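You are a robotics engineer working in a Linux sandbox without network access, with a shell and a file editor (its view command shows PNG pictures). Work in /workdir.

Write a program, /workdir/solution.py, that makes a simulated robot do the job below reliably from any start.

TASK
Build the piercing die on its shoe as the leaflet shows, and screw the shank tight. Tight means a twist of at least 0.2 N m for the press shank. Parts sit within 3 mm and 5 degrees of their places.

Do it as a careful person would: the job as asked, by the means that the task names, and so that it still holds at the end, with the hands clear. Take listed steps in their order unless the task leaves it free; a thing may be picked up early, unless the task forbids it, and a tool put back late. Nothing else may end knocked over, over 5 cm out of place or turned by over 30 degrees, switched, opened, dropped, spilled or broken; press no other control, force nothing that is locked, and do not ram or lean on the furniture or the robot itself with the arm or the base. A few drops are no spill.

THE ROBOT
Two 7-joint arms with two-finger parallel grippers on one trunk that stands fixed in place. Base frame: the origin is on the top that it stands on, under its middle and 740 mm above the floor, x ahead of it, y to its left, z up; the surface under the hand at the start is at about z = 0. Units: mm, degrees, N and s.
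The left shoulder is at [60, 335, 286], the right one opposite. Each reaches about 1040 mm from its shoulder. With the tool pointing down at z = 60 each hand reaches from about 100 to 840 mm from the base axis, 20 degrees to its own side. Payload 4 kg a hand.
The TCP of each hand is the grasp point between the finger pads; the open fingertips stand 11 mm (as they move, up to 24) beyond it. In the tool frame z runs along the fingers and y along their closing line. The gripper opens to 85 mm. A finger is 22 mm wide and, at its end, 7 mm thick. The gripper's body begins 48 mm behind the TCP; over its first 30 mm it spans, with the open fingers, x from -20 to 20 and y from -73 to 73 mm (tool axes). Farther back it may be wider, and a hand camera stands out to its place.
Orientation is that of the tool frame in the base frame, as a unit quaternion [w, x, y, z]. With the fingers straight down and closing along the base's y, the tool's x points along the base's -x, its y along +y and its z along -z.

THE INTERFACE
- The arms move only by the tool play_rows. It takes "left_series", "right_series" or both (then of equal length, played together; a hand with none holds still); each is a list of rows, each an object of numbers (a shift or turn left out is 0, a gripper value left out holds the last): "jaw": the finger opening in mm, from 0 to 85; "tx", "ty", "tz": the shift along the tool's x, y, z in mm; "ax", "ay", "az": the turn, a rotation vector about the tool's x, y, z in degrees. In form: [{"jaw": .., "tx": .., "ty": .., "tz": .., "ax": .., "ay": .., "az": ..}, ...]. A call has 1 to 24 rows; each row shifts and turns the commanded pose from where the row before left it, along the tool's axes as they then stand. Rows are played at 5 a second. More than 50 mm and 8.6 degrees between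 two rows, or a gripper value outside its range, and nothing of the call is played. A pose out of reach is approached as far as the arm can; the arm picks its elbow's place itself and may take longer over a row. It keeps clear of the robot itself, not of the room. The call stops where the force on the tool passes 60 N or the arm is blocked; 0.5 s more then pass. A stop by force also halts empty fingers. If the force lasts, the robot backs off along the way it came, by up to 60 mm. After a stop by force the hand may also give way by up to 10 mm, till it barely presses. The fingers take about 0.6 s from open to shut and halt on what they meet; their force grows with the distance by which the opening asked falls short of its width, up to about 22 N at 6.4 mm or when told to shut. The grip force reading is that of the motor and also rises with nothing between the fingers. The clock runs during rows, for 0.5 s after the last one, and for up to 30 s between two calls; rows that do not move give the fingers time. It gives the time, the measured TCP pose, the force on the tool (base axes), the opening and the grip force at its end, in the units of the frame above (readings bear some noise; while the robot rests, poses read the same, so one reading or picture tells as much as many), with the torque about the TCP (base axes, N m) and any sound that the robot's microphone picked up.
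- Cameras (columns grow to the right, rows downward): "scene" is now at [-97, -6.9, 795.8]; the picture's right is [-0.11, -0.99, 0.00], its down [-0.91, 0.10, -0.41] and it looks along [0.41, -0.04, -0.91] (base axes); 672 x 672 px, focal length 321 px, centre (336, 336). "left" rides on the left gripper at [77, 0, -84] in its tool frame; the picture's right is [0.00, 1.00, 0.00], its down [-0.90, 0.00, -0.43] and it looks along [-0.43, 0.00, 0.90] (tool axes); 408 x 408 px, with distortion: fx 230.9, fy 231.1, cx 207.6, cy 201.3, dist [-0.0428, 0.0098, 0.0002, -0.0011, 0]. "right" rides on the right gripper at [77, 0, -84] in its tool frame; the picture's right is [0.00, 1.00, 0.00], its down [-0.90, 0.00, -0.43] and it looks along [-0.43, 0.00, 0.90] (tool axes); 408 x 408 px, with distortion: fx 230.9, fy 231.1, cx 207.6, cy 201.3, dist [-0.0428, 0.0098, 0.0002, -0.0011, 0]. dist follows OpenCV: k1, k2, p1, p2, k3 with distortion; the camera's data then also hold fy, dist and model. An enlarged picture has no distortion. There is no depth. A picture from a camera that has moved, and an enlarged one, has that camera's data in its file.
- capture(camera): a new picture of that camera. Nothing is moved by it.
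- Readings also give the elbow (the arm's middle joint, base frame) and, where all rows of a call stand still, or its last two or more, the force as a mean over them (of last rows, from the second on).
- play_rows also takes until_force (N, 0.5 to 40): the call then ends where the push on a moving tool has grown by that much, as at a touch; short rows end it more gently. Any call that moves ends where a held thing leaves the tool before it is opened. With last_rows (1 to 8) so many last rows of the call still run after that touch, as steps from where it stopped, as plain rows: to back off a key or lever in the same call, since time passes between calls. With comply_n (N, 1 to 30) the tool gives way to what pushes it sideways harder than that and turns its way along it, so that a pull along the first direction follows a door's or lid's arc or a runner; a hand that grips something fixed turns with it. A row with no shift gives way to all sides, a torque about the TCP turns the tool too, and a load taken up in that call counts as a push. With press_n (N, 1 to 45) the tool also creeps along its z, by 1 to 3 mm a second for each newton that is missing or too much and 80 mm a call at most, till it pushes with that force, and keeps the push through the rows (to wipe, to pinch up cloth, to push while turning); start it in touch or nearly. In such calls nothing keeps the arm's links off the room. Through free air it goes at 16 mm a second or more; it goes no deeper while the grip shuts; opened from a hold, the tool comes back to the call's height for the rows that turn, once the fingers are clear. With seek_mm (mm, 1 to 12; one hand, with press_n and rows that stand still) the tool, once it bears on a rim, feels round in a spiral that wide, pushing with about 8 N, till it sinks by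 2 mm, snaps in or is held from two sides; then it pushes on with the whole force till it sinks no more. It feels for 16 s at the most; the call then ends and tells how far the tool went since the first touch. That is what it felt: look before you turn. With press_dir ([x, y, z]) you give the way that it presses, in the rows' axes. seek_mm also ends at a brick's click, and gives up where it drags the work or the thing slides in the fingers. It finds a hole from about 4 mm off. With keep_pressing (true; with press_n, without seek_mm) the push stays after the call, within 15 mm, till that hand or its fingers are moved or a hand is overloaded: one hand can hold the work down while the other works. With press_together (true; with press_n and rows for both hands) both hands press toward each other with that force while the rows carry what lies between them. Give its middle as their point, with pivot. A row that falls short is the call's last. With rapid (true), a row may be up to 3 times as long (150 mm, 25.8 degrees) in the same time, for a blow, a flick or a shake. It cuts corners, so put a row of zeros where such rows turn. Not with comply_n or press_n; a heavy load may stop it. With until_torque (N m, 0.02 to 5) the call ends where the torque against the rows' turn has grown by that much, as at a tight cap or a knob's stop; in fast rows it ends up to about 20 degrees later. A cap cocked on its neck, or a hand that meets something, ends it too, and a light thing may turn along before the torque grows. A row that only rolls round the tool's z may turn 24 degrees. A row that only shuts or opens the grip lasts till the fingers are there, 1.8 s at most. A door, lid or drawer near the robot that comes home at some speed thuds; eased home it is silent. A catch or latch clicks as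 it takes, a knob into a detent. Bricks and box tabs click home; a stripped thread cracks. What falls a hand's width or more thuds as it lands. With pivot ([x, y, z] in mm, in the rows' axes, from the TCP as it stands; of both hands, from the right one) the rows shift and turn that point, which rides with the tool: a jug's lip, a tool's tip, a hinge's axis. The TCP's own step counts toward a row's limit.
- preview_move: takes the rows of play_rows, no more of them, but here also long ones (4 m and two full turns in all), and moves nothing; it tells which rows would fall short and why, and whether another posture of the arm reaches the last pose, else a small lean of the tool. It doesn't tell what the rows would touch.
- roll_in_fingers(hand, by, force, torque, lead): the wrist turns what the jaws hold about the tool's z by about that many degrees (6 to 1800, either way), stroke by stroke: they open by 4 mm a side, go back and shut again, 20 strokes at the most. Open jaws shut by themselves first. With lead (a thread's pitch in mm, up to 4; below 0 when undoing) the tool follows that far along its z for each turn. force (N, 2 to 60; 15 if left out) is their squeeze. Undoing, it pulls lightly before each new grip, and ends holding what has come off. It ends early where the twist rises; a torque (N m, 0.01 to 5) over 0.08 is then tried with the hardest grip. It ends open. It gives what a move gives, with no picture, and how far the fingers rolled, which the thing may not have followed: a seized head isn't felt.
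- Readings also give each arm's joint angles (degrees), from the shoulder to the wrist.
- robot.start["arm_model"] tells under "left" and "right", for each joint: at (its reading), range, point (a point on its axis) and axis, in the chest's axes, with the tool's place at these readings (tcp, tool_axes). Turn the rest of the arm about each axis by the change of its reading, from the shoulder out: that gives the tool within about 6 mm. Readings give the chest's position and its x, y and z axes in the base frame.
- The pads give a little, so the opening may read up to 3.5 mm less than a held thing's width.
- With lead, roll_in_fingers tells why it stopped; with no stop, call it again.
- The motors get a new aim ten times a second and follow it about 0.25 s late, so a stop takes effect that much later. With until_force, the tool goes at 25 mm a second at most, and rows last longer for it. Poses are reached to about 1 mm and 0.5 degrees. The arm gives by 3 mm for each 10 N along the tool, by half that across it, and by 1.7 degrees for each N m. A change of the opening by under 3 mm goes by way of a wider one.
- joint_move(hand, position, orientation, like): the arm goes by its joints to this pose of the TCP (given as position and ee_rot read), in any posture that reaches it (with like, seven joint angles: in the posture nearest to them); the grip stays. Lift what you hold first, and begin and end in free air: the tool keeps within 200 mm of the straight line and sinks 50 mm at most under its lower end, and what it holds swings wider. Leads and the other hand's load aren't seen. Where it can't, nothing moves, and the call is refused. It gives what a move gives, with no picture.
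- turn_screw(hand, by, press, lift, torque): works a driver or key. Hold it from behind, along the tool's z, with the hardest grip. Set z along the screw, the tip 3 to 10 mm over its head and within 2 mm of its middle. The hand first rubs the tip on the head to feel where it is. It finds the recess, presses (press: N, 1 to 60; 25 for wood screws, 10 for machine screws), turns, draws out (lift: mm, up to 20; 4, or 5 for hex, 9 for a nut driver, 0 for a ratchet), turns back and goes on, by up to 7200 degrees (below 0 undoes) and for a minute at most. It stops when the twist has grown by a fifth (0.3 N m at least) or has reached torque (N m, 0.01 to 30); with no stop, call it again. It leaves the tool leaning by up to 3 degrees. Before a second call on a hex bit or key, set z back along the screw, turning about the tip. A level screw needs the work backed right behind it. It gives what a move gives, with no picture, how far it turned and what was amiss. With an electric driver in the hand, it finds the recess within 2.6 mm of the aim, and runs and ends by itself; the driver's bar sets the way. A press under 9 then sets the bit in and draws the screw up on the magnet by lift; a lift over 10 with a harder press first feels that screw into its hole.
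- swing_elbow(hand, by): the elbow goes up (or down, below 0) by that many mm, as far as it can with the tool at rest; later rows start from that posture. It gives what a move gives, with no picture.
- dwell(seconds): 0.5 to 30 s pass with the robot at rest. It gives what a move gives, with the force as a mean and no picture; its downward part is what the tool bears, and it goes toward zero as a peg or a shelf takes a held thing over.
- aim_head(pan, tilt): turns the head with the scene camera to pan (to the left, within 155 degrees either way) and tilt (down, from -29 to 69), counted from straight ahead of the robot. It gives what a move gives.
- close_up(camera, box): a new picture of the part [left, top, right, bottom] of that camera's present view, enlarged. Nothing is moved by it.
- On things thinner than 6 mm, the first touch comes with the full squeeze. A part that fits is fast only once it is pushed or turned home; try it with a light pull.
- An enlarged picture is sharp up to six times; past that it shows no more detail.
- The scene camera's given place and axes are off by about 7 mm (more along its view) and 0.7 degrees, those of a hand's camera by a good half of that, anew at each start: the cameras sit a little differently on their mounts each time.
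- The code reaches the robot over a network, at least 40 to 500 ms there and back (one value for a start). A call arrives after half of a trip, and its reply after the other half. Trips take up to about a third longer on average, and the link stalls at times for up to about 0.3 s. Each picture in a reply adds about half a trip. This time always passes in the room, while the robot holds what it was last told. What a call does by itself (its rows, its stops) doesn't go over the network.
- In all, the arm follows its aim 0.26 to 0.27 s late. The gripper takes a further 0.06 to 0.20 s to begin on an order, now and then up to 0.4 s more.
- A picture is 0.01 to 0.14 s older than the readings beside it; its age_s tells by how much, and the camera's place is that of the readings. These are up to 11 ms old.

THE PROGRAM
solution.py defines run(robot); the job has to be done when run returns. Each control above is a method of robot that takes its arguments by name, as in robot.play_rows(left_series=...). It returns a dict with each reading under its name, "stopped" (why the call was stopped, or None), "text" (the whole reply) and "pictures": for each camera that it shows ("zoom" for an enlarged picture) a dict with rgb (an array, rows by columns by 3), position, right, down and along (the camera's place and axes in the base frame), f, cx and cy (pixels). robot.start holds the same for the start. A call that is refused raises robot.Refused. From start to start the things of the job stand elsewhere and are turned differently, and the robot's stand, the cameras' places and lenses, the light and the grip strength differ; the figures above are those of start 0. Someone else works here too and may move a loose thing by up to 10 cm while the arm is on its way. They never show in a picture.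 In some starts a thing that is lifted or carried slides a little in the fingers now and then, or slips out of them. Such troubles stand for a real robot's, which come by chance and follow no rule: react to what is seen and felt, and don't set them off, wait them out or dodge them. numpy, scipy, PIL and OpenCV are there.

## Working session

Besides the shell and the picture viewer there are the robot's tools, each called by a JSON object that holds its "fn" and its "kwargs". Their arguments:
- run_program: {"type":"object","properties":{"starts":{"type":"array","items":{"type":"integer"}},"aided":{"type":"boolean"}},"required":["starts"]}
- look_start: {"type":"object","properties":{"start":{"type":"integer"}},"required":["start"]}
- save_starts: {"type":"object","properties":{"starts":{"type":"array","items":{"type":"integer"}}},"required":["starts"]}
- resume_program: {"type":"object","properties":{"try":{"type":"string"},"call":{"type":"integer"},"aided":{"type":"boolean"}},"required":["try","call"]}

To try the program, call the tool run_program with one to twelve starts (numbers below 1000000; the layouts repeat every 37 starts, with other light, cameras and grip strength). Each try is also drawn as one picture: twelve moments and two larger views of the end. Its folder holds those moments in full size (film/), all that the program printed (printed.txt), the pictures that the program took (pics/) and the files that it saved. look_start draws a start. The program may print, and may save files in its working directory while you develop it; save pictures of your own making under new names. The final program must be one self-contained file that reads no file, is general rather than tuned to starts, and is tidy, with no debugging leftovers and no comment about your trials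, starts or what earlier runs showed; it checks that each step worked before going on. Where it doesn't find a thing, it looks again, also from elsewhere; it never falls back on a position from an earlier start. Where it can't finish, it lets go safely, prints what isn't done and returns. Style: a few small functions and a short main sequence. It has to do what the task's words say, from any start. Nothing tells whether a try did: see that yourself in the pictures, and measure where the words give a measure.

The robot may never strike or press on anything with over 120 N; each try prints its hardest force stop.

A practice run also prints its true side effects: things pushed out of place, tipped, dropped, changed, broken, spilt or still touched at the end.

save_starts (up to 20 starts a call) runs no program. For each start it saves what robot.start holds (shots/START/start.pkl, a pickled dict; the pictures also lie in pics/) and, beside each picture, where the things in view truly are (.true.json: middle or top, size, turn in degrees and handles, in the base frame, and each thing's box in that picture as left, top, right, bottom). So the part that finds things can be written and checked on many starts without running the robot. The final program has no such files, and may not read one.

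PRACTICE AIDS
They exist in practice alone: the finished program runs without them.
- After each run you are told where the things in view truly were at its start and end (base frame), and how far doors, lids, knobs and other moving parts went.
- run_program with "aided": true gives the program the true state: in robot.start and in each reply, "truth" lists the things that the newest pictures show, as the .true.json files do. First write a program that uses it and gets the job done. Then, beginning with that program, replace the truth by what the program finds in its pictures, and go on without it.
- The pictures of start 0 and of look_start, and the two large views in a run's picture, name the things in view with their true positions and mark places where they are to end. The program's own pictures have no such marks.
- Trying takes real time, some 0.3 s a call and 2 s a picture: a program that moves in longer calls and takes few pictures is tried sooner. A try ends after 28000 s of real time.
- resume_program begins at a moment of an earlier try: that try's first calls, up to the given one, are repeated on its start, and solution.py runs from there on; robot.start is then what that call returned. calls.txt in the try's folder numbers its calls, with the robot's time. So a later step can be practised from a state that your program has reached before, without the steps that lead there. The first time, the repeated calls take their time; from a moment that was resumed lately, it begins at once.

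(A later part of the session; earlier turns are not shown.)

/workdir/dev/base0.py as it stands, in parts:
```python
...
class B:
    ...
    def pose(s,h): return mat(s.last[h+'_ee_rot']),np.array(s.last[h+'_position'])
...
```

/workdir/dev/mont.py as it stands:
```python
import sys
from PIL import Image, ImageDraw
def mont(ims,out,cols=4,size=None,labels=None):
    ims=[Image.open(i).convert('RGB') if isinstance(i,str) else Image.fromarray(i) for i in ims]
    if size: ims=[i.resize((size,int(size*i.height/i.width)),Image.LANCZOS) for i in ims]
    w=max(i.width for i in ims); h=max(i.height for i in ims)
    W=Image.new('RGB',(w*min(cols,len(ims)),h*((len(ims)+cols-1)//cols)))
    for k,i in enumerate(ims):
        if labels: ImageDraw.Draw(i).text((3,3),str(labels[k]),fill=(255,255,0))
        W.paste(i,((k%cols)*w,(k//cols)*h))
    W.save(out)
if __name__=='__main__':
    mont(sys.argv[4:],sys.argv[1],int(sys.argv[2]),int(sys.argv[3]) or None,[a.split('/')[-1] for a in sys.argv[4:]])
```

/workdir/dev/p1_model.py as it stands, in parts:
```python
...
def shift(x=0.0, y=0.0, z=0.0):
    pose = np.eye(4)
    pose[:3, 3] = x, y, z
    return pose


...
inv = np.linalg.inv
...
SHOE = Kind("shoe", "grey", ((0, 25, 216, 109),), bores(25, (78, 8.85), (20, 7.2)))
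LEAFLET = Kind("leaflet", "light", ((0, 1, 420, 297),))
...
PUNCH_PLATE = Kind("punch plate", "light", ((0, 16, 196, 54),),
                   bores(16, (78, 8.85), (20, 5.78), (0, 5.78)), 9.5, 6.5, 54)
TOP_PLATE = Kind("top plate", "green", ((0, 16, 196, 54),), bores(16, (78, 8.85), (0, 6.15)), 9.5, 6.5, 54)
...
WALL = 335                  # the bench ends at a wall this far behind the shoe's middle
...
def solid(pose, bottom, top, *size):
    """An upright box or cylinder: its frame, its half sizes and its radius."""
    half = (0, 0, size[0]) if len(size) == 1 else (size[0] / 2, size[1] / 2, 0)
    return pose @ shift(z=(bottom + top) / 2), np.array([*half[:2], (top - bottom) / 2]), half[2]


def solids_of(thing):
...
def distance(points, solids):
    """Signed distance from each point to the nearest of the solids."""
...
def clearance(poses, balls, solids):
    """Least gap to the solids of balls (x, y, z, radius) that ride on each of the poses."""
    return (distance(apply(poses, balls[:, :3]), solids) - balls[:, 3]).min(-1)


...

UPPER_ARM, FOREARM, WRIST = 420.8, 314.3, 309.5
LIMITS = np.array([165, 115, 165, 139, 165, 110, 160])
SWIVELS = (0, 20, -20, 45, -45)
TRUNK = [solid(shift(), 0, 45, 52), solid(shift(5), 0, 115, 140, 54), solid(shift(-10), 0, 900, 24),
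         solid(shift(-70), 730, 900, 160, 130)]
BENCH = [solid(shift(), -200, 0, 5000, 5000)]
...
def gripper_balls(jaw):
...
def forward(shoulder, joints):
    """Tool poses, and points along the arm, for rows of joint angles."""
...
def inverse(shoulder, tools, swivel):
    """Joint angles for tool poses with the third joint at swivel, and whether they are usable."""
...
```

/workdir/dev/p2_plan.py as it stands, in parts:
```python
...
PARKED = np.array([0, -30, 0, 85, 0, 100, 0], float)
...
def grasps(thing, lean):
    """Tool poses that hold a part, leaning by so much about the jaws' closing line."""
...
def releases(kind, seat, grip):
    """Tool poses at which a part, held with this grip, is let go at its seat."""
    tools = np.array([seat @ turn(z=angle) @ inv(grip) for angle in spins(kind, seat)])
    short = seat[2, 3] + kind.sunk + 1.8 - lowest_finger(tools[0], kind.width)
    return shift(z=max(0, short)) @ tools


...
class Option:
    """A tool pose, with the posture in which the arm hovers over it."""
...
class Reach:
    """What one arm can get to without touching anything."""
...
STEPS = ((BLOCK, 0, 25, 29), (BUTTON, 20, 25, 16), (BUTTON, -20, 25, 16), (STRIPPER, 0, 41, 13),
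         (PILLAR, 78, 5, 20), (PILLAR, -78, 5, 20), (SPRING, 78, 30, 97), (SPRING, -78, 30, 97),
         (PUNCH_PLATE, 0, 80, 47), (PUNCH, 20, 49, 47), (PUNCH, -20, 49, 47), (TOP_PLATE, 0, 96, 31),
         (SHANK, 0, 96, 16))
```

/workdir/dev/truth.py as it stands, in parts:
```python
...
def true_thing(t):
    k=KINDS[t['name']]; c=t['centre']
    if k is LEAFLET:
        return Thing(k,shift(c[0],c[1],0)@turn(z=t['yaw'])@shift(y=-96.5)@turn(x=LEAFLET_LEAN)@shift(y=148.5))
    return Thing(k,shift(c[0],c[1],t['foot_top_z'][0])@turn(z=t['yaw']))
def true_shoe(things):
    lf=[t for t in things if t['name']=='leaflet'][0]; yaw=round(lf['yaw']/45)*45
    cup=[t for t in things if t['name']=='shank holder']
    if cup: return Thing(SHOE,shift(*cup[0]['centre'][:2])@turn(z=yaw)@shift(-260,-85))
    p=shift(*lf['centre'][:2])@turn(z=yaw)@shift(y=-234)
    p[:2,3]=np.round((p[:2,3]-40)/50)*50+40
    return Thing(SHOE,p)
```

```bash
cd /workdir && cat dev/p2_plan.py && cat dev/truth.py && cat /tmp/k.py && cat dev/e4.py && cat dev/v0.py && cat dev/base0.py
```

```text
# ---------------------------------------------------------------- planning

HOVER = 105                 # height over a grip from which the hand looks at the part
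PARKED = np.array([0, -30, 0, 85, 0, 100, 0], float)


def heading(pose):
    """Where a thing points on the bench: its length, or its top if it lies on its side."""
    axis = pose[:3, 0] if abs(pose[2, 2]) > 0.7 else pose[:3, 2]
    return np.degrees(np.arctan2(axis[1], axis[0]))


def spins(kind, pose):
    """The turns about the vertical that make no difference to a part."""
    return range(0, 360, 15 if kind.round and pose[2, 2] > 0.7 else 180)


def grasps(thing, lean):
    """Tool poses that hold a part, leaning by so much about the jaws' closing line."""
    kind, tip, tools = thing.kind, fingertip(thing.kind.width), []
    middle = (thing.pose @ shift(z=kind.grip))[:3, 3]
    for angle in spins(kind, thing.pose):
        tool = turn(z=heading(thing.pose) + angle) @ DOWN @ turn(y=lean)
        tool[:3, 3] = middle - [0, 0, kind.pinch] - tool[:3, :3] @ [-np.clip(lean / 5, -8, 8), 0, tip]
        tool[2, 3] += max(0, 2.2 - lowest_finger(tool, kind.width))
        tools.append(tool)
    return np.array(tools)


def lowest_finger(tool, jaw):
    return apply(tool, np.array([[x, 0, fingertip(jaw)] for x in (-11, 11)]))[:, 2].min()


def releases(kind, seat, grip):
    """Tool poses at which a part, held with this grip, is let go at its seat."""
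    tools = np.array([seat @ turn(z=angle) @ inv(grip) for angle in spins(kind, seat)])
    short = seat[2, 3] + kind.sunk + 1.8 - lowest_finger(tools[0], kind.width)
    return shift(z=max(0, short)) @ tools


@dataclass
class Option:
    """A tool pose, with the posture in which the arm hovers over it."""
    cost: float = np.inf
    tool: np.ndarray = None
    joints: np.ndarray = None


class Reach:
    """What one arm can get to without touching anything."""

    def __init__(self, side, scene):
        self.side, self.scene = side, scene
        self.shoulder = np.array([60, side * 332, 286], float)
        self.joints = PARKED * 1

    def room(self):
        other = np.array([60, -self.side * 332])
        return self.scene.room() + TRUNK + [solid(shift(*other), 0, 650, 55)]

    def costs(self, tools, rise):
        """For each pose the cost of going straight up from it by rise, and the posture up there."""
        best, joints = np.full(len(tools), np.inf), np.zeros((len(tools), 7))
        for swivel in SWIVELS:
            low, fine = inverse(self.shoulder, tools, swivel)
            high, fine_too = inverse(self.shoulder, shift(z=rise) @ tools, swivel)
            use = np.flatnonzero(fine & fine_too & (np.abs(high - low).max(1) < 60))
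            if not len(use):
                continue
            both = np.stack([low[use], high[use]])
            gap = distance(forward(self.shoulder, both.reshape(-1, 7))[1], self.room() + BENCH)
            gap = gap.min(1).reshape(2, -1).min(0) - 50
            cramped = (15 - (LIMITS - np.abs(both))).clip(0).sum(2).max(0) + (35 - both[..., 3]).clip(0).max(0)
            cost = (abs(swivel) / 20 + cramped / 12 + (60 - gap).clip(0) / 15 + (15 - np.abs(both[..., 5])).clip(0).max(0) / 6
                    + np.abs(high[use] - self.joints).max(1) / 200)
            better = (gap > 15) & (cost < best[use])
            best[use[better]], joints[use[better]] = cost[better], high[use[better]]
        return best, joints

    def option(self, tools, jaws, rise, part=None, barred=()):
        """The best of these tool poses, for jaws that open and shut there round the part."""
        cost, joints = self.costs(tools, rise)
        for tool in barred:
            cost[np.abs(tools - tool)[:, :3, :3].max((1, 2)) < 0.1] = np.inf
        use = np.flatnonzero(np.isfinite(cost))
        if not len(use):
            return Option()
        balls = np.vstack([gripper_balls(jaw) for jaw in jaws])
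        others = self.scene.solids(but=part) + self.room()
        own = clearance(tools[use], gripper_balls(max(jaws)), solids_of(part) if part else [])
        gap = np.minimum(*(clearance(shift(z=z) @ tools[use], balls, others) for z in (10, rise)))
        free = (clearance(tools[use], balls, others + BENCH) > 1.2) & (gap > 4) & (own > 2)
        cost = np.where(free, cost[use] + (18 - gap).clip(0) / 3, np.inf)
        best = np.argmin(cost)
        return Option(cost[best], tools[use[best]], joints[use[best]])

    def pick(self, part, lean, barred=()):
        tools = grasps(part, lean)
        if part.pose[2, 2] < 0.7:
            tools = tools[tools[:, :3, 2] @ part.pose[:3, 2] < -0.6]
        if not len(tools):
            return Option()
        return self.option(tools, (part.kind.width, part.kind.width + 18), HOVER, part, barred)

    def place(self, part, grip, seat, rise, barred=()):
        away, part.pose = part.pose, shift(z=-1000)
        width = part.kind.width
        option = self.option(releases(part.kind, seat, grip), (width, width + 10), rise, None, barred)
        part.pose = away
        return option


class Scene:
    """What is known to stand on the bench."""

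    def __init__(self):
        self.things = []

    def all(self, kind):
        return [thing for thing in self.things if thing.kind is kind]

    def solids(self, but=None):
        return [each for thing in self.things if thing is not but for each in solids_of(thing)]

    def room(self):
        """The leaflet and the wall behind it."""
        leaflet, shoe = self.all(LEAFLET)[0], self.all(SHOE)[0]
        side = np.sign((inv(shoe.pose) @ leaflet.pose)[1, 3])
        return solids_of(leaflet) + [solid(shoe.pose @ shift(y=side * (WALL + 500)), 0, 2000, 5000, 1000)]


def plan(arms, part, seat, rise, most_lean):
    """The arm, pick and place that move a part to a seat at the least cost."""
    best = (np.inf, None, None, None)
    for lean in (0, 10, -10, 20, -20, 30, -30, 40, -40, 50, -50):
        for extra, arm in enumerate(arms):
            cost = abs(lean) / 7 + 1.5 * extra
            if cost >= best[0]:
                continue
            pick = arm.pick(part, lean)
            if cost + pick.cost >= best[0]:
                continue
            grip = inv(pick.tool) @ part.pose
            if -grip[2, 2] < np.cos(np.radians(most_lean + 1)):
                continue
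            place = arm.place(part, grip, seat, rise) if seat is not None else Option(0)
            if cost + pick.cost + place.cost < best[0]:
                best = (cost + pick.cost + place.cost, arm, pick, place)
    return best


# The leaflet's steps: the part, and x and z of its foot in the shoe's frame, and how far it slides in.
STEPS = ((BLOCK, 0, 25, 29), (BUTTON, 20, 25, 16), (BUTTON, -20, 25, 16), (STRIPPER, 0, 41, 13),
         (PILLAR, 78, 5, 20), (PILLAR, -78, 5, 20), (SPRING, 78, 30, 97), (SPRING, -78, 30, 97),
         (PUNCH_PLATE, 0, 80, 47), (PUNCH, 20, 49, 47), (PUNCH, -20, 49, 47), (TOP_PLATE, 0, 96, 31),
         (SHANK, 0, 96, 16))
KINDS={k.name:k for k in (SHOE,LEAFLET,RACK,CUP,BLOCK,STRIPPER,PUNCH_PLATE,TOP_PLATE,BUTTON,PILLAR,SPRING,PUNCH,SHANK)}
def true_thing(t):
    k=KINDS[t['name']]; c=t['centre']
    if k is LEAFLET:
        return Thing(k,shift(c[0],c[1],0)@turn(z=t['yaw'])@shift(y=-96.5)@turn(x=LEAFLET_LEAN)@shift(y=148.5))
    return Thing(k,shift(c[0],c[1],t['foot_top_z'][0])@turn(z=t['yaw']))
def true_shoe(things):
    lf=[t for t in things if t['name']=='leaflet'][0]; yaw=round(lf['yaw']/45)*45
    cup=[t for t in things if t['name']=='shank holder']
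    if cup: return Thing(SHOE,shift(*cup[0]['centre'][:2])@turn(z=yaw)@shift(-260,-85))
    p=shift(*lf['centre'][:2])@turn(z=yaw)@shift(y=-234)
    p[:2,3]=np.round((p[:2,3]-40)/50)*50+40
    return Thing(SHOE,p)
for f in ('p1_model','p2_plan','truth'): exec(open(f'/workdir/dev/{f}.py').read())
import json,time,sys
np.set_printoptions(suppress=True,precision=0,linewidth=200)
for s in range(20):
    T=json.load(open(f'/workdir/shots/{s}/pics/000_scene.true.json'))['things']
    sc=Scene(); sc.things=[true_thing(t) for t in T]+[true_shoe(T)]; shoe=sc.things[-1]
    arms=[Reach(1,sc),Reach(-1,sc)]; out=[]; t0=time.time()
    for kind,x,z,depth in STEPS:
        seat=shoe.pose@shift(x,0,z); res=[]
        for part in sc.all(kind):
            if not part.seated: res.append((plan(arms,part,seat,depth+15,kind.lean),part))
        (c,arm,pick,place),part=min(res,key=lambda r:r[0][0])
        nm=kind.name.split()[-1][:3] if kind not in(PUNCH_PLATE,TOP_PLATE) else kind.name[0]+'pl'
        if arm is None:
            c,arm,pick,place=plan(arms,part,None,0,50)
            out.append(f"{nm}:**{'NONE' if arm is None else 'stage'+('L' if arm.side>0 else 'R')+'%.0f'%np.degrees(np.arccos(-pick.tool[2,2]))}**")
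        else:
            out.append(f"{nm}:{'L' if arm.side>0 else 'R'}{np.degrees(np.arccos(-pick.tool[2,2].clip(-1,1))):.0f}/{c:.0f}"); arm.joints=place.joints
            arms=[arm]+[a for a in arms if a is not arm]
        part.pose=seat; part.seated=True
    print(s,shoe.pose[:2,3],'%.0fs'%(time.time()-t0),' '.join(out),flush=True)
def tip(w): return np.interp(w,[0,25,40,54,70,85],[24,23.9,22.7,20.4,16.3,10.8])
OUT=open('out.txt','w')
def P(*a): print(*a,file=OUT,flush=True)
class H:
    def __init__(s,b,h): s.b=b;s.h=h;s.R,s.p=b.pose(h)
    def r(s,k): return s.b.last[s.h+'_'+k]
    def go(s,R,p,step=40,ang=8,jaw=None,tag=None,**k):
        p=np.array(p,float); rv=Rot.from_matrix(s.R.T@R).as_rotvec()
        n=int(max(1,np.ceil(np.linalg.norm(p-s.p)/step),np.ceil(np.degrees(np.linalg.norm(rv))/ang))); out=[]
        for i in range(n):
            t=(s.R@Rot.from_rotvec(rv*i/n).as_matrix()).T@(p-s.p)/n
            row=dict(zip(('tx','ty','tz','ax','ay','az'),map(float,[*t,*np.degrees(rv)/n])))
            if jaw is not None: row['jaw']=jaw
            out.append(row)
        for i in range(0,n,24):
            r=s.b.call('play_rows',quiet=True,**{s.h+'_series':out[i:i+24]},**k)
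            if r['stopped']: break
        s.R,s.p=R,p; Rm,pm=s.b.pose(s.h)
        if r['stopped']: s.p=pm
        if tag or r['stopped']: P(tag,'err',np.round(pm-p,1),np.round(Rot.from_matrix(Rm@R.T).as_rotvec(degrees=True),1),'F',s.r('contact_force'),'T',s.r('ft_torque'),'open',s.r('opening'),(r['stopped'] or '')[:50],r.get('sound',''),[k for k in r if 'soun' in k or 'hear' in k])
        return r
    def fine(s,R,p):
        s.go(R,p)
        for i in range(3):
            Rm,pm=s.b.pose(s.h); e=p-pm
            if np.linalg.norm(e[:2])<0.3: break
            s.go(s.R,s.p+0.7*e)
    def jm(s,R,p):
        s.b.call('joint_move',quiet=True,hand=s.h,position=[float(x) for x in p],orientation=quat(R)); s.R,s.p=R,np.array(p,float)
    def jaw(s,w,n=3): s.b.call('play_rows',quiet=True,**{s.h+'_series':[{'jaw':w}]*n})
    def truth(s,name):
        r=s.b.call('capture',camera=s.h,quiet=True)
        P('   truth',[(t['centre'],t['yaw'],t['tilt']) for t in r['truth'] if t['name']==name])
def run(robot):
    b=B(robot); L=H(b,'left'); Rr=H(b,'right')
    def job(a,name,xy,yaw,w,zt,dst,dyaw,z0,zin,dz=0):
        P('==',name)
        z=zt+tip(w); a.jaw(w+20,1)
        a.jm(down(yaw),[*xy,230]); a.go(down(yaw),[*xy,z+40]); a.fine(down(yaw),np.array([*xy,z])); a.jaw(0,4)
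        P('  grip',a.r('opening'),a.r('grasp_force'),a.r('contact_force'))
        a.go(a.R,[*xy,z+30],step=10); a.go(a.R,[*xy,250])
        r=b.call('dwell',seconds=1,quiet=True); P('  weight',r[a.h+'_mean force'],a.r('ft_torque')); a.truth(name)
        a.jm(down(dyaw),[*dst,250]); zz=z+z0
        a.go(a.R,[*dst,zz+zin+15]); a.fine(a.R,np.array([*dst,zz+zin+4])); a.truth(name)
        r=a.go(a.R,a.p+[0,0,-(zin+4+(4 if dz==0 else -dz))],step=4,tag='insert',until_force=12); P('   z left',b.pose(a.h)[1][2]-zz, r['text'].split('\n')[-2:])
        a.truth(name)
        a.jaw(w+12,3); P([l for l in b.last['text'].split('\n') if not l.startswith(('left','right','chest','head'))]); a.go(a.R,a.p+[0,0,50]); a.truth(name); a.go(a.R,[*dst,250])
    try:
        Rr.jm(down(0),[400,-420,300])
        S=lambda d:(390.0,-39.4+d)
        job(L,'die block',(283.7,267.1),-2.7,48,3,S(0),90,25,29)
        job(L,'die button',(304,106.9),0,20,8,S(20),90,25,16,dz=9)
        job(L,'die button',(116,76),90,20,8,S(-20),90,25,16,dz=9)
        job(L,'stripper bridge',(272.2,-37.7),89.3,48,3,S(0),90,41,13)
        job(L,'guide pillar',(425.5,270.5),108,16,108,S(-78),90,-8,20)
        job(L,'guide pillar',(412,313),108,16,108,S(78),90,-8,20)
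        job(L,'die spring',(330,161),0,25,30,S(78),90,30,97)
        job(L,'die spring',(157,-34),90,25,30,S(-78),90,30,97)
    finally: save()
import numpy as np, cv2, pickle
from scipy.spatial.transform import Rotation as Rot
from scipy.optimize import least_squares
from scipy import ndimage as ndi
class View:
    def __init__(s,pic,fix=np.zeros(6)):
        s.pic=pic; s.rgb=pic['rgb']
        R=np.array([pic['right'],pic['down'],pic['along']]).T
        u,_,vt=np.linalg.svd(R); s.R0=u@vt; s.p0=np.array(pic['position'],float)
        s.setfix(fix); s.img=s.rgb.astype(np.float32)
    def setfix(s,fix):
        s.p=s.p0+s.R0@fix[:3]; s.R=s.R0@Rot.from_rotvec(np.radians(fix[3:6])).as_matrix()
    def project(s,P):
        pic=s.pic; c=(np.atleast_2d(P)-s.p)@s.R
        x,y=c[:,0]/c[:,2],c[:,1]/c[:,2]
        if 'dist' in pic:
            k1,k2,p1,p2,k3=pic['dist']; r2=x*x+y*y; g=1+k1*r2+k2*r2*r2+k3*r2**3
            x,y=x*g+2*p1*x*y+p2*(r2+2*x*x),y*g+p1*(r2+2*y*y)+2*p2*x*y
        return np.c_[pic['f']*x+pic['cx'],pic.get('fy',pic['f'])*y+pic['cy']]-0.5
    def plane(s,uv,z):
        pic=s.pic; uv=np.atleast_2d(uv).astype(float)+0.5
        K=np.array([[pic['f'],0,pic['cx']],[0,pic.get('fy',pic['f']),pic['cy']],[0,0,1]])
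        n=cv2.undistortPoints(uv[:,None],K,np.array(pic.get('dist',[0.]*5),float))[:,0]
        d=np.c_[n,np.ones(len(n))]@s.R.T
        return s.p+d*((z-s.p[2])/d[:,2])[:,None]
def circle(c,r,n=40):
    a=np.linspace(0,2*np.pi,n,endpoint=False); N=np.c_[np.cos(a),np.sin(a),0*a]
    return np.array(c,float)+r*N, np.c_[-N[:,1],N[:,0],0*a]
def line(a,b,n=20):
    a,b=np.array(a,float),np.array(b,float); t=np.linspace(0,1,n)[:,None]
    return a+t*(b-a), np.tile((b-a)/np.linalg.norm(b-a),(n,1))
def edges(v,P,T,reach):
    u=v.project(P); t=v.project(P+0.1*T)-u; n=np.c_[t[:,1],-t[:,0]]; n/=np.linalg.norm(n,axis=1)[:,None]
    s=np.arange(-reach-1,reach+1.01,0.5)
    g=(u[:,None]+s[None,:,None]*n[:,None]).astype(np.float32)
    prof=cv2.remap(v.img,g[...,0],g[...,1],cv2.INTER_CUBIC,borderMode=cv2.BORDER_REPLICATE)
    d=np.linalg.norm(ndi.gaussian_filter1d(prof,1.2,axis=1,order=1),axis=2)
    k=np.argmax(d[:,2:-2],1)+2; i=np.arange(len(k)); a,b,c=d[i,k-1],d[i,k],d[i,k+1]
    off=s[k]+0.5*np.clip(0.5*(a-c)/np.minimum(a-2*b+c,-1e-6),-1,1)
    ok=(u>4).all(1)&(u<v.img.shape[0]-4).all(1)&(b>1.5)&(b>=a)&(b>=c)
    return u+off[:,None]*n,n,ok
def Rz(a): return Rot.from_euler('z',a,degrees=True).as_matrix()
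import numpy as np, pickle, time
from scipy.spatial.transform import Rotation as Rot
LOG=[]
def quat(R):
    x,y,z,w=Rot.from_matrix(R).as_quat(); return [float(w),float(x),float(y),float(z)]
def mat(q): return Rot.from_quat([q[1],q[2],q[3],q[0]]).as_matrix()
DOWN=np.diag([-1.,1,-1])
def down(yaw,tilt=0): return Rot.from_euler('z',yaw,degrees=True).as_matrix()@DOWN@Rot.from_euler('y',tilt,degrees=True).as_matrix()
class B:
    def __init__(s,robot): s.r=robot; s.last=robot.start
    def call(s,name,quiet=False,**k):
        t=time.time()
        r=getattr(s.r,name)(**k)
        if 'left_position' in r: s.last=r
        LOG.append((name,k,r))
        if not quiet: print('--',name,{a:b for a,b in k.items() if 'series' not in a},'real %.1f'%(time.time()-t),'clock',r.get('clock'),'stopped',r.get('stopped'),'pics',list(r.get('pictures',{})))
        return r
    def pose(s,h): return mat(s.last[h+'_ee_rot']),np.array(s.last[h+'_position'])
    def rows(s,h,R,p,step=40,ang=8,jaw=None):
        R0,p0=s.pose(h); p=np.array(p,float)
        rv=Rot.from_matrix(R0.T@R).as_rotvec()
        n=int(max(1,np.ceil(np.linalg.norm(p-p0)/step),np.ceil(np.degrees(np.linalg.norm(rv))/ang)))
        out=[]
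        for i in range(n):
            Ri=R0@Rot.from_rotvec(rv*i/n).as_matrix()
            t=Ri.T@(p-p0)/n; a=np.degrees(rv)/n
            row=dict(zip(('tx','ty','tz','ax','ay','az'),map(float,[*t,*a])))
            if jaw is not None: row['jaw']=jaw
            out.append(row)
        return out
    def go(s,h,R,p,step=40,ang=8,jaw=None,**k):
        rows=s.rows(h,R,p,step,ang,jaw)
        for i in range(0,len(rows),24):
            r=s.call('play_rows',**{h+'_series':rows[i:i+24]},**k)
        R1,p1=s.pose(h)
        print('   err',np.round(p1-p,2),np.round(Rot.from_matrix(R1@R.T).as_rotvec(degrees=True),2),'F',r[h+'_contact_force'],'T',r[h+'_ft_torque'],'q',r[h+'_joint angles'],'open',r[h+'_opening'])
        return r
    def jaw(s,h,w,n=3):
        r=s.call('play_rows',**{h+'_series':[{'jaw':w}]*n}); print('   open',r[h+'_opening'],'grip',r[h+'_grasp_force'],'F',r[h+'_contact_force']); return r
def save(): pickle.dump(LOG,open('log.pkl','wb'))
def proj(pic,P):
    d=np.atleast_2d(P)-pic['position']; c=d@np.array([pic['right'],pic['down'],pic['along']]).T
    x,y=c[:,0]/c[:,2],c[:,1]/c[:,2]
    if 'dist' in pic:
        k1,k2,p1,p2,k3=pic['dist']; r2=x*x+y*y; g=1+k1*r2+k2*r2*r2+k3*r2**3
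        x,y=x*g+2*p1*x*y+p2*(r2+2*x*x),y*g+p1*(r2+2*y*y)+2*p2*x*y
    return np.c_[pic['f']*x+pic['cx'],pic.get('fy',pic['f'])*y+pic['cy']]
def zoomat(b,h,P,size,pic=None):
    if pic is None: pic=b.call('capture',camera=h,quiet=True)['pictures'][h]
    u=proj(pic,P)[0]; w=max(34,size/2*pic['f']/((np.array(P)-pic['position'])@pic['along']))
    u=np.clip(u,w,pic['rgb'].shape[0]-w)
    b.call('close_up',camera=h,box=[int(u[0]-w),int(u[1]-w),int(u[0]-w)+int(2*w),int(u[1]-w)+int(2*w)],quiet=True); return pic
```

View /workdir/start0/pics/000_scene.png

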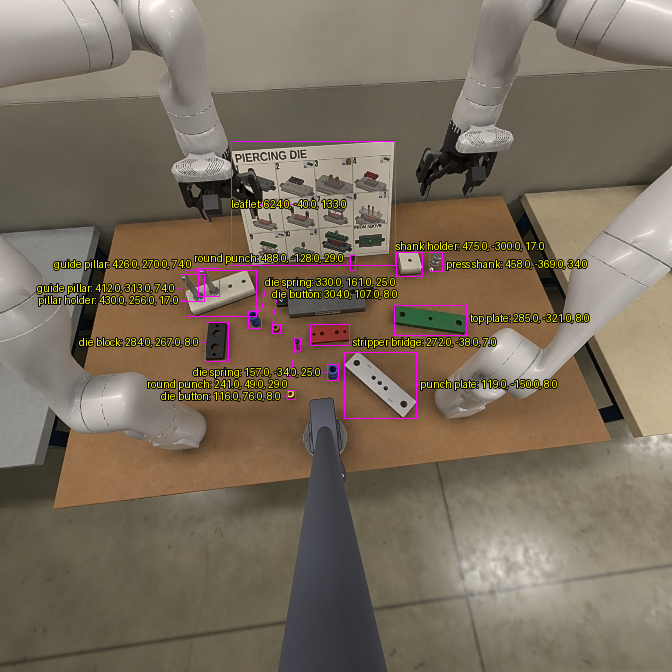

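```bash
cd /workdir && python3 dev/mont.py /tmp/m.png 2 0 shots/6/pics/000_scene.png shots/12/pics/000_scene.png shots/14/pics/000_scene.png shots/16/pics/000_scene.png; python3 - <<'E'
import json
for s in (6,7,10,11,12,13,14,16):
    T=json.load(open(f'/workdir/shots/{s}/pics/000_scene.true.json'))['things']
    print(s,[(t['name'].replace('die ','').replace('round ','').replace('guide ',''),int(t['centre'][0]),int(t['centre'][1]),int(t['yaw'])) for t in T])
E
```

```text
6 [('pillar', 295, 175, -1), ('button', 750, 163, -164), ('spring', 631, 183, 117), ('punch', 287, -29, -37), ('pillar', 340, 173, -1), ('button', 562, 172, -64), ('spring', 492, -4, -105), ('punch', 298, 250, -155), ('block', 617, -54, -179), ('stripper bridge', 190, -37, 12), ('punch plate', 864, -185, -18), ('top plate', 975, 15, -111), ('press shank', 724, 51, -64), ('pillar holder', 355, 173, -1), ('leaflet', 590, 324, 0)]
7 [('pillar', 196, 121, 4), ('button', 615, -24, 100), ('spring', 528, -58, -110), ('punch', 374, 165, 59), ('pillar', 241, 124, 4), ('button', 306, -108, -9), ('spring', 674, 181, 176), ('punch', 354, -74, 77), ('block', 246, 331, 31), ('stripper bridge', 186, -19, -83), ('punch plate', 845, -128, 35), ('top plate', 986, 112, -85), ('press shank', 769, 47, 171), ('leaflet', 590, 323, 0), ('pillar holder', 256, 125, 4)]
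10 [('pillar', 196, 152, -7), ('button', 424, -135, -62), ('spring', 445, 142, -147), ('punch', 470, -77, -42), ('pillar', 241, 147, -7), ('button', 556, -87, 133), ('spring', 496, -125, 146), ('punch', 618, -80, 116), ('block', 211, -78, -24), ('stripper bridge', 379, -55, -173), ('punch plate', 766, -128, 157), ('top plate', 985, 37, 9), ('press shank', 662, 163, -144), ('leaflet', 590, 324, 0), ('pillar holder', 256, 145, -7)]
11 [('pillar', 243, 154, 1), ('button', 306, -141, -107), ('spring', 416, -175, -31), ('punch', 432, 138, -143), ('pillar', 288, 155, 1), ('button', 636, -65, -100), ('spring', 816, 55, 167), ('punch', 469, -1, -177), ('block', 345, -22, -131), ('stripper bridge', 134, 83, -80), ('punch plate', 778, -115, -40), ('top plate', 981, 124, -73), ('press shank', 550, -34, 138), ('leaflet', 561, 325, 0), ('pillar holder', 303, 155, 1)]
12 [('pillar', 908, -181, -175), ('button', 661, 93, -82), ('spring', 602, 16, -111), ('punch', 659, -30, 9), ('pillar', 863, -185, -175), ('button', 556, 129, 8), ('spring', 555, 228, -121), ('punch', 705, -92, -5), ('block', 882, 46, -58), ('stripper bridge', 615, -180, 171), ('punch plate', 194, 144, 158), ('top plate', 278, 0, -19), ('press shank', 447, 74, -131), ('leaflet', 510, -324, 180), ('shank holder', 250, -175, 180)]
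13 [('pillar', 188, 183, -11), ('button', 482, -43, 142), ('spring', 703, 165, 56), ('punch', 450, 161, 55), ('pillar', 232, 174, -11), ('button', 445, 56, -9), ('spring', 588, -15, -70), ('punch', 545, -5, 89), ('block', 595, -101, 92), ('stripper bridge', 303, -15, -134), ('punch plate', 841, -122, 33), ('top plate', 970, 114, -119), ('press shank', 775, 29, -170), ('leaflet', 609, 327, 0), ('pillar holder', 247, 171, -11)]
14 [('pillar', 207, 111, -20), ('button', 658, 1, 52), ('spring', 771, 4, 174), ('punch', 509, -53, 62), ('pillar', 249, 95, -20), ('button', 821, -13, 54), ('spring', 642, 189, -122), ('punch', 460, -58, 23), ('block', 561, -171, 35), ('stripper bridge', 345, -64, -151), ('punch plate', 859, -172, -59), ('top plate', 972, 146, -108), ('press shank', 755, 172, -17), ('leaflet', 590, 323, 0), ('pillar holder', 263, 90, -20)]
16 [('pillar', 460, 269, -89), ('button', 231, -204, 36), ('spring', 477, -102, -133), ('punch', 103, -65, 91), ('pillar', 461, 224, -89), ('button', 153, 154, -67), ('spring', 136, -154, 126), ('punch', 247, 314, 124), ('block', 208, -11, 144), ('stripper bridge', 330, 164, -101), ('punch plate', 293, -425, -91), ('top plate', 401, -360, -89), ('press shank', 559, -366, -167), ('shank holder', 475, -350, -90), ('pillar holder', 461, 209, -89), ('leaflet', 624, -90, -90)]
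```

View /tmp/m.png

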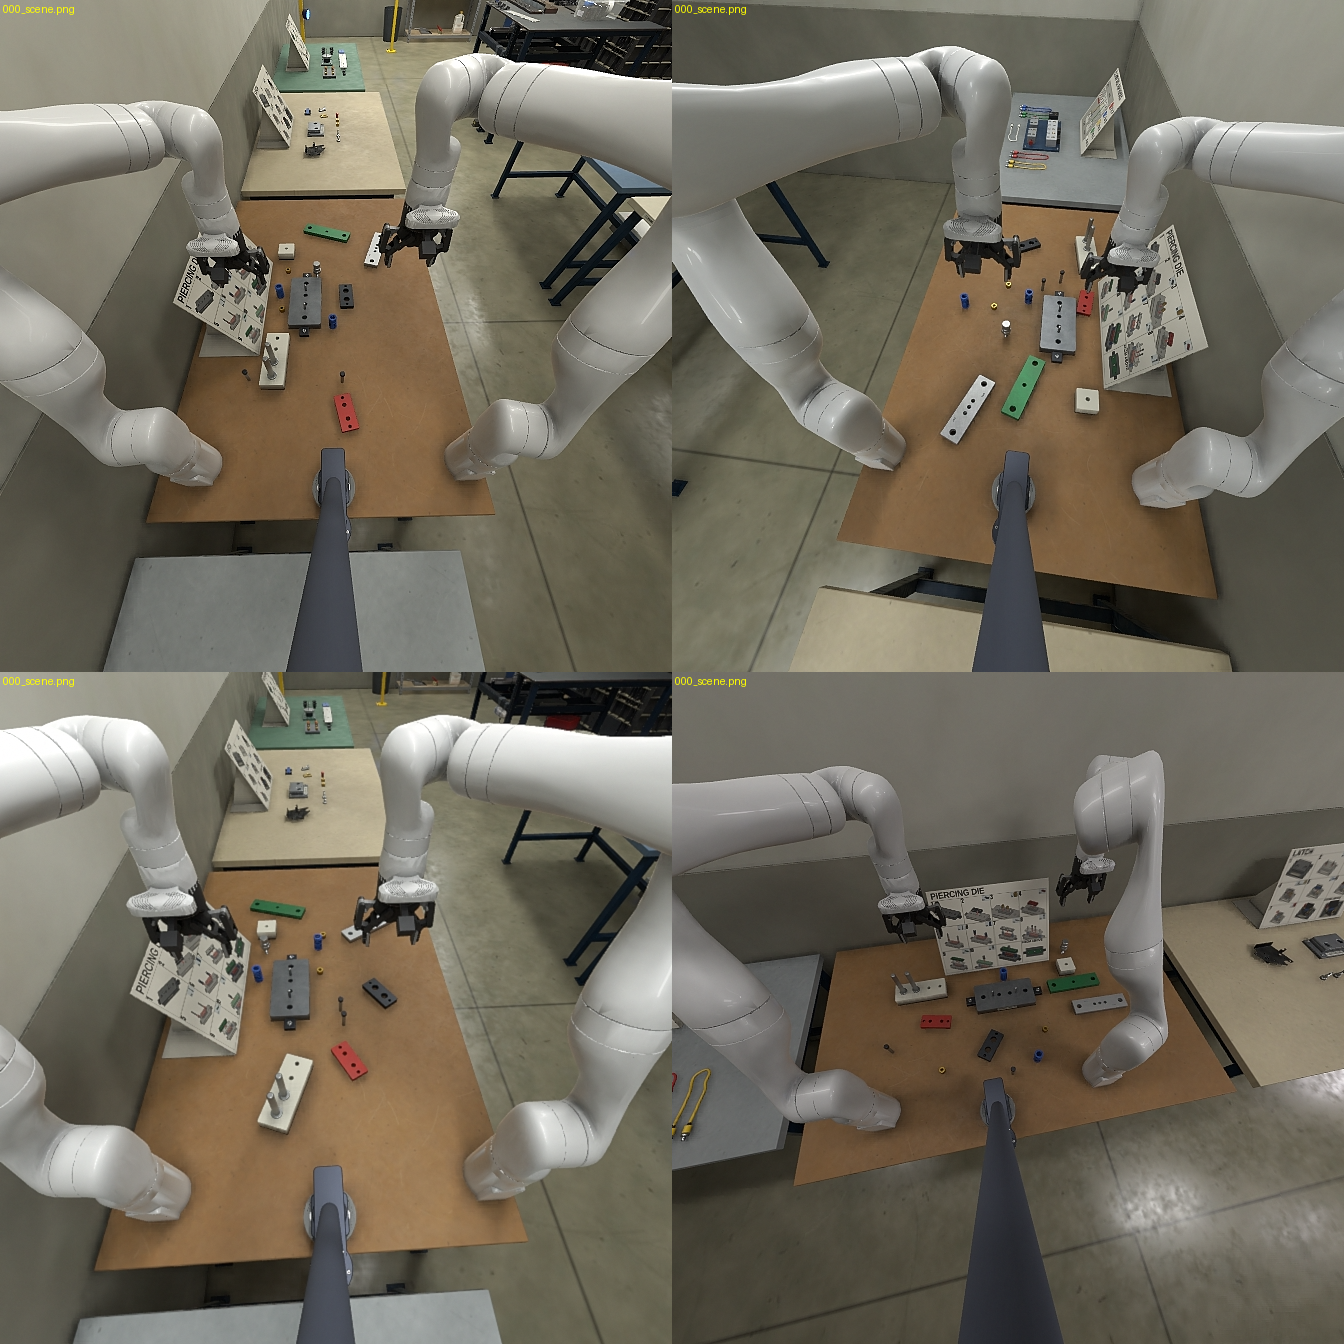

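```bash
cd /workdir && df -h . | tail -1 && ls runs/007_start0 runs/007_start0/pics | head -30 && cat runs/007_start0/calls.txt | head -8 && python3 - <<'E'
import pickle,numpy as np
np.set_printoptions(suppress=True,precision=0,linewidth=200)
for s in range(20):
    st=pickle.load(open(f'/workdir/shots/{s}/start.pkl','rb'))
    print(s,np.array([-1,1,1,1,1,1,1])*st['left_joint angles'],np.array([1,1,-1,1,-1,1,-1])*st['right_joint angles'],np.array(st['left_position']),np.array(st['right_position']),st['head pan, tilt'])
print([j['range'] for j in st['arm_model']['left']['joints']] if 'joints' in st['arm_model']['left'] else st['arm_model']['left'])
print({k:v for k,v in st['pictures']['left'].items() if k!='rgb'})
E
```

```text
/dev/vda        252G  1.6G   80G   2% /
runs/007_start0:
calls.txt
film
film.png
log.pkl
out.txt
pics
printed.txt
solution.py

runs/007_start0/pics:
235_right.json
235_right.png
243_right.json
243_right.png
245_right.json
245_right.png
248_right.json
248_right.png
263_left.json
263_left.png
271_left.json
271_left.png
273_left.json
273_left.png
276_left.json
276_left.png
288_left.json
288_left.png
295_left.json
1 1.7 s joint_move
2 3.0 s play_rows
3 7.1 s joint_move
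4 8.7 s play_rows
5 10.2 s play_rows
6 11.1 s play_rows
7 11.9 s play_rows
8 13.8 s play_rows
0 [  1.  19. -36.  89.  12.  76. 143.] [ -49.   38.   90.   92.  -38.   88. -138.] [435. 150. 299.] [ 446. -311.  308.] [-6.2, 65.6]
1 [   6.   22.   35.   80.  -13.   82. -140.] [  37.   18.    8.   86.   -3.   76. -134.] [463. 550. 319.] [374. -34. 302.] [1.3, 58.3]
2 [-132.  -44.   76.   86.   43.  103.  130.] [  14.   25.   27.   83.  -11.   75. -138.] [453. 302. 358.] [452. -85. 281.] [-3.7, 59.6]
3 [ -47.   26.   72.   98.  -26.   75. -150.] [  12.   22.   28.   80.  -11.   80. -140.] [463. 344. 265.] [ 448. -100.  314.] [-3.1, 62.1]
4 [-19.   2. -12.  95.   0.  84. 149.] [ -27.   18.   63.   88.  -16.   84. -143.] [337. 166. 363.] [ 414. -201.  344.] [0.4, 55.2]
5 [ 29.  17. -61.  95.  15.  78. 145.] [  16.   25.   25.   82.  -11.   74. -138.] [407. 213. 314.] [453. -76. 276.] [-9.3, 65.3]
6 [  6.  11. -30.  97.   6.  74. 155.] [ -12.   16.   46.   86.  -12.   83. -146.] [409. 210. 301.] [ 423. -181.  344.] [-1.6, 56.4]
7 [ -57.   14.   74.   89.  -14.   87. -162.] [   8.   24.   33.   88.  -14.   72. -138.] [431. 332. 365.] [ 447. -108.  265.] [18.6, 56.2]
8 [ -39.   31.   62.   82.  -27.   82. -157.] [  26.   14.   17.   89.   -4.   78. -137.] [528. 313. 290.] [368. -76. 322.] [10.3, 58.4]
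9 [ 34.  27. -82.  88.  27.  88. 131.] [ -11.   17.   46.   88.  -13.   80. -144.] [412. 204. 346.] [ 426. -174.  324.] [-11.4, 66.0]
10 [  9.  21. -27.  91.  10.  71. 160.] [ -10.   18.   45.   90.  -13.   77. -144.] [481. 253. 270.] [ 425. -174.  309.] [9.2, 62.4]
11 [ 109.  -44.  -70.   99.  -41.   97. -140.] [  12.   21.   26.   80.   -9.   81. -142.] [389. 245. 310.] [ 447. -106.  322.] [0.5, 57.5]
12 [-18.   9. -21.  87.   3.  84. 140.] [ -11.   20.   46.   94.  -15.   72. -142.] [360. 110. 360.] [ 427. -172.  280.] [7.0, 56.7]
13 [  9.  17. -21.  92.   6.  72. 166.] [  13.   26.   29.   85.  -13.   72. -136.] [468. 277. 282.] [452. -82. 262.] [1.8, 53.7]
14 [ -4.   8. -17.  91.   2.  81. 159.] [  -0.   19.   37.   83.  -12.   82. -143.] [406. 216. 346.] [ 437. -144.  332.] [-3.5, 54.2]
15 [-13.  25. -27.  87.  11.  71. 139.] [ -38.   39.   80.   93.  -38.   81. -134.] [450.  96. 260.] [ 472. -271.  265.] [-12.6, 54.8]
16 [ -0.  22. -40.  86.  15.  77. 138.] [ 26.  33. -52.  81.  26.  78. 154.] [442. 127. 299.] [ 553. -360.  259.] [-10.3, 61.5]
17 [ 10.  22. -30.  91.  11.  71. 159.] [ -13.   17.   48.   86.  -13.   82. -144.] [483. 250. 266.] [ 424. -177.  338.] [1.2, 56.8]
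18 [  -8.   12.   32.  102.   -7.   68. -153.] [  48.   22.   -1.   74.    0.   84. -133.] [413. 449. 268.] [376.  18. 333.] [4.7, 63.1]
19 [-24.  12. -18.  89.   4.  79. 138.] [ -34.   20.   68.   98.  -19.   75. -142.] [366.  86. 328.] [ 404. -221.  294.] [-10.0, 68.8]
{'at': [23.95, 12.45, -18.23, 89.21, 3.94, 78.97, 137.47], 'range': [[-175.0, 175.0], [-126.0, 126.0], [-175.0, 175.0], [2.0, 145.0], [-175.0, 175.0], [-117.0, 117.0], [-175.0, 175.0]], 'point': [[60.0, 330.0, -128.3], [62.2, 334.9, 0.0], [106.2, 322.3, 205.5], [143.4, 299.2, 411.3], [289.9, 156.1, 371.9], [366.4, 85.7, 351.6], [366.3, 85.6, 184.2]], 'axis': [[0.0, 0.0, -1.0], [0.4059, 0.9139, 0.0], [0.197, -0.0875, 0.9765], [0.6647, 0.7441, -0.0674], [0.7233, -0.6635, -0.1913], [0.676, 0.7369, -0.0001], [0.0, -0.0001, -1.0]], 'slides': [False, False, False, False, False, False, False], 'tcp': [366.3, 85.6, 42.1], 'tool_axes': [[-1.0, 0.0001, 0.0], [0.0001, 1.0, -0.0001], [0.0, -0.0001, -1.0]]}
{'position': array([290.,  86., 412.]), 'right': array([-0.,  1.,  0.]), 'down': array([1., 0., 0.]), 'along': array([ 0.,  0., -1.]), 'f': 230.9, 'cx': 207.6, 'cy': 201.3, 'fy': 231.1, 'dist': array([-0.,  0.,  0., -0.,  0.]), 'model': 'radial', 'age_s': 0.108}
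```

```bash
cd /workdir/dev && python3 - <<'E'
import re
s=open('p2_plan.py').read()
s=s.replace('''HOVER = 105                 # height over a grip from which the hand looks at the part
''','''CARRY = 160                 # height of a part's foot while it is carried
''')
a=s.index('class Reach:'); b=s.index('# The leaflet\'s steps')
new='''class Reach:
    """What one arm can get to without touching anything."""

    def __init__(self, side, scene):
        self.side, self.scene = side, scene
        self.shoulder = np.array([60, side * 332, 286], float)
        self.joints = PARKED * 1
        self.other_arm = [solid(shift(60, -side * 332), 0, 650, 55), solid(shift(55, -side * 332), 480, 900, 560, 160)]

    def room(self):
        return self.scene.room() + TRUNK + self.other_arm

    def costs(self, tools, rise):
        """For each pose the cost of going straight up from it by rise, and the posture up there."""
        best, joints = np.full(len(tools), np.inf), np.zeros((len(tools), 7))
        for swivel in SWIVELS:
            low, fine = inverse(self.shoulder, tools, swivel)
            high, fine_too = inverse(self.shoulder, shift(z=rise) @ tools, swivel)
            use = np.flatnonzero(fine & fine_too & (np.abs(high - low).max(1) < 60))
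            if not len(use):
                continue
            both = np.stack([low[use], high[use]])
            gap = distance(forward(self.shoulder, both.reshape(-1, 7))[1], self.room() + BENCH)
            gap = gap.min(1).reshape(2, -1).min(0) - LINK
            cramped = (15 - (LIMITS - np.abs(both))).clip(0).sum(2) + (35 - both[..., 3]).clip(0)
            cramped += 2 * (15 - np.abs(both[..., 5])).clip(0)
            cost = (abs(swivel) / 20 + cramped.max(0) / 12 + (60 - gap).clip(0) / 15
                    + np.abs(high[use] - self.joints).max(1) / 200)
            better = (gap > 15) & (cost < best[use])
            best[use[better]], joints[use[better]] = cost[better], high[use[better]]
        return best, joints

    def option(self, tools, jaws, rise, part=None):
        """The best of these tool poses, for jaws that open and shut there, round the part if any."""
        cost, joints = self.costs(tools, rise)
        use = np.flatnonzero(np.isfinite(cost))
        if not len(use):
            return Option()
        balls = np.vstack([gripper_balls(jaw) for jaw in jaws])
        others = self.scene.solids(but=part) + self.room()
        own = clearance(tools[use], gripper_balls(max(jaws)), solids_of(part) if part else [])
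        gap = np.min([clearance(shift(z=z) @ tools[use], balls, others) for z in (10, rise / 2, rise)], 0)
        free = (clearance(tools[use], balls, others + BENCH) > 1.2) & (gap > 4) & (own > 2)
        cost = np.where(free, cost[use] + (18 - gap).clip(0) / 3, np.inf)
        best = np.argmin(cost)
        tool = tools[use[best]]
        return Option(cost[best], tool, shift(z=rise) @ tool, joints[use[best]])

    def pick(self, part, lean):
        tools = grasps(part, lean)
        if part.pose[2, 2] < 0.7:
            tools = tools[tools[:, :3, 2] @ part.pose[:3, 2] < -0.6]
        if not len(tools):
            return Option()
        return self.option(tools, (part.kind.width, part.kind.width + 18), CARRY - part.pose[2, 3], part)

    def place(self, part, grip, seat):
        away, part.pose = part.pose, shift(z=-1000)
        width = part.kind.width
        option = self.option(releases(part.kind, seat, grip), (width, width + 10), CARRY - seat[2, 3])
        part.pose = away
        return option


class Scene:
    """What is known to stand on the bench."""

    def __init__(self):
        self.things = []

    def all(self, kind):
        return [thing for thing in self.things if thing.kind is kind]

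    def solids(self, but=None):
        return [each for thing in self.things if thing is not but for each in solids_of(thing)]

    def room(self):
        """The leaflet and the wall behind it."""
        leaflet, shoe = self.all(LEAFLET)[0], self.all(SHOE)[0]
        side = np.sign((inv(shoe.pose) @ leaflet.pose)[1, 3])
        return solids_of(leaflet) + [solid(shoe.pose @ shift(y=side * (WALL + 500)), 0, 2000, 5000, 1000)]


@dataclass
class Plan:
    cost: float = np.inf
    arm: Reach = None
    pick: Option = None


def plan(arms, part, seat, most_lean):
    """The arm and the pick that take a part to a seat, or merely lift it, at the least cost."""
    best = Plan()
    for lean in (0, 10, -10, 20, -20, 30, -30, 40, -40, 50, -50):
        for rank, arm in enumerate(arms):
            cost = abs(lean) / 7 + 1.5 * rank
            if cost >= best.cost:
                continue
            pick = arm.pick(part, lean)
            cost += pick.cost
            if cost >= best.cost:
                continue
            grip = inv(pick.tool) @ part.pose
            if -grip[2, 2] < np.cos(np.radians(most_lean + 1)):
                continue
            if seat is not None:
                cost += arm.place(part, grip, seat).cost
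            if cost < best.cost:
                best = Plan(cost, arm, pick)
    return best


'''
s=s[:a]+new+s[b:]
s=s.replace('''    """A tool pose, with the posture in which the arm hovers over it."""
    cost: float = np.inf
    tool: np.ndarray = None
''','''    """A tool pose, with the pose and the posture in which the arm hovers over it."""
    cost: float = np.inf
    tool: np.ndarray = None
    hover: np.ndarray = None
''')
open('p2_plan.py','w').write(s)
s=open('p1_model.py').read()
s=s.replace("UPPER_ARM, FOREARM, WRIST = 420.8, 314.3, 309.5","UPPER_ARM, FOREARM, WRIST, LINK = 420.8, 314.3, 309.5, 50")
open('p1_model.py','w').write(s)
E
cat > /tmp/k.py <<'E'
for f in ('p1_model','p2_plan','truth'): exec(open(f'/workdir/dev/{f}.py').read())
import json,time,sys
np.set_printoptions(suppress=True,precision=0,linewidth=200)
for s in map(int,sys.argv[1:]):
    T=json.load(open(f'/workdir/shots/{s}/pics/000_scene.true.json'))['things']
    sc=Scene(); sc.things=[true_thing(t) for t in T]+[true_shoe(T)]; shoe=sc.things[-1]
    arms=[Reach(1,sc),Reach(-1,sc)]; out=[]; t0=time.time()
    for kind,x,z,depth in STEPS:
        seat=shoe.pose@shift(x,0,z); res=[]
        for part in sc.all(kind):
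            if not part.seated: res.append((plan(arms,part,seat,kind.lean),part))
        p,part=min(res,key=lambda r:r[0].cost)
        nm=kind.name.split()[-1][:3] if kind not in(PUNCH_PLATE,TOP_PLATE) else kind.name[0]+'pl'
        if p.arm is None:
            p=plan(arms,part,None,50)
            out.append(f"{nm}:**{'NONE' if p.arm is None else 'stage'}**")
        else:
            ln=np.degrees(np.arccos(-p.pick.tool[2,2].clip(-1,1)))
            if ln>15 or p.cost>6: out.append(f"{nm}:{'L' if p.arm.side>0 else 'R'}{ln:.0f}/{p.cost:.0f}")
            p.arm.joints=p.pick.joints
            arms=[p.arm]+[a for a in arms if a is not p.arm]
        part.pose=seat; part.seated=True
    print(s,shoe.pose[:2,3],'%.0fs'%(time.time()-t0),' '.join(out),flush=True)
E
(python3 /tmp/k.py 0 1 2 3 4 5 6 7 8 9 > /tmp/a.txt &  python3 /tmp/k.py 10 11 12 13 14 15 16 17 18 19 > /tmp/b.txt; wait); cat /tmp/a.txt /tmp/b.txt
```

```text
0 [390. -40.] 13s tpl:R20/8
1 [390.  10.] 15s blo:R10/7 bri:L0/9 spr:L0/6 ppl:L30/6 tpl:L20/5
2 [390.  10.] 16s but:**stage** spr:L0/6 ppl:L40/6 pun:L20/6
3 [390. -40.] 16s bri:L30/8
4 [590.  90.] 17s blo:R30/10 pil:R20/4 spr:L0/7 spr:L30/9 ppl:R20/6 tpl:L50/12
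5 [390. -90.] 15s spr:L10/6 ppl:L40/9
6 [590.  90.] 12s ppl:R30/7 tpl:**NONE**
7 [590.  90.] 13s blo:**NONE** spr:L0/6 ppl:R30/6 tpl:**NONE** sha:L20/3
8 [590.  90.] 13s spr:L10/7 spr:R0/7 ppl:R20/4 pun:R30/7 tpl:L50/12
9 [390. -90.] 15s but:R10/9 bri:L20/8 spr:L10/6 ppl:R30/8
10 [590.  90.] 14s spr:L0/7 tpl:**NONE**
11 [540.  90.] 15s spr:L0/6 spr:L30/9 ppl:R20/6 tpl:**NONE**
12 [510. -90.] 14s blo:L50/11 bri:**NONE** pil:R30/7 pil:R40/6 spr:L0/7
13 [590.  90.] 17s but:L0/6 spr:L0/7 ppl:R30/7 tpl:**NONE** sha:R30/5
14 [590.  90.] 15s but:**stage** pil:R20/4 spr:L0/7 spr:L20/8 ppl:**NONE** tpl:**NONE**
15 [ 410. -141.] 14s blo:R20/12 spr:R10/7 pun:R20/6
16 [390. -90.] 15s pun:R30/8 tpl:**NONE**
17 [590.  90.] 13s spr:L0/6 spr:L30/9 ppl:R20/6 tpl:L50/10
18 [340.  10.] 15s but:**stage** spr:L0/6 spr:L20/7 ppl:L30/5
19 [390. -90.] 13s but:**stage** spr:L10/6 spr:L10/6 ppl:R40/9 tpl:R10/7
```

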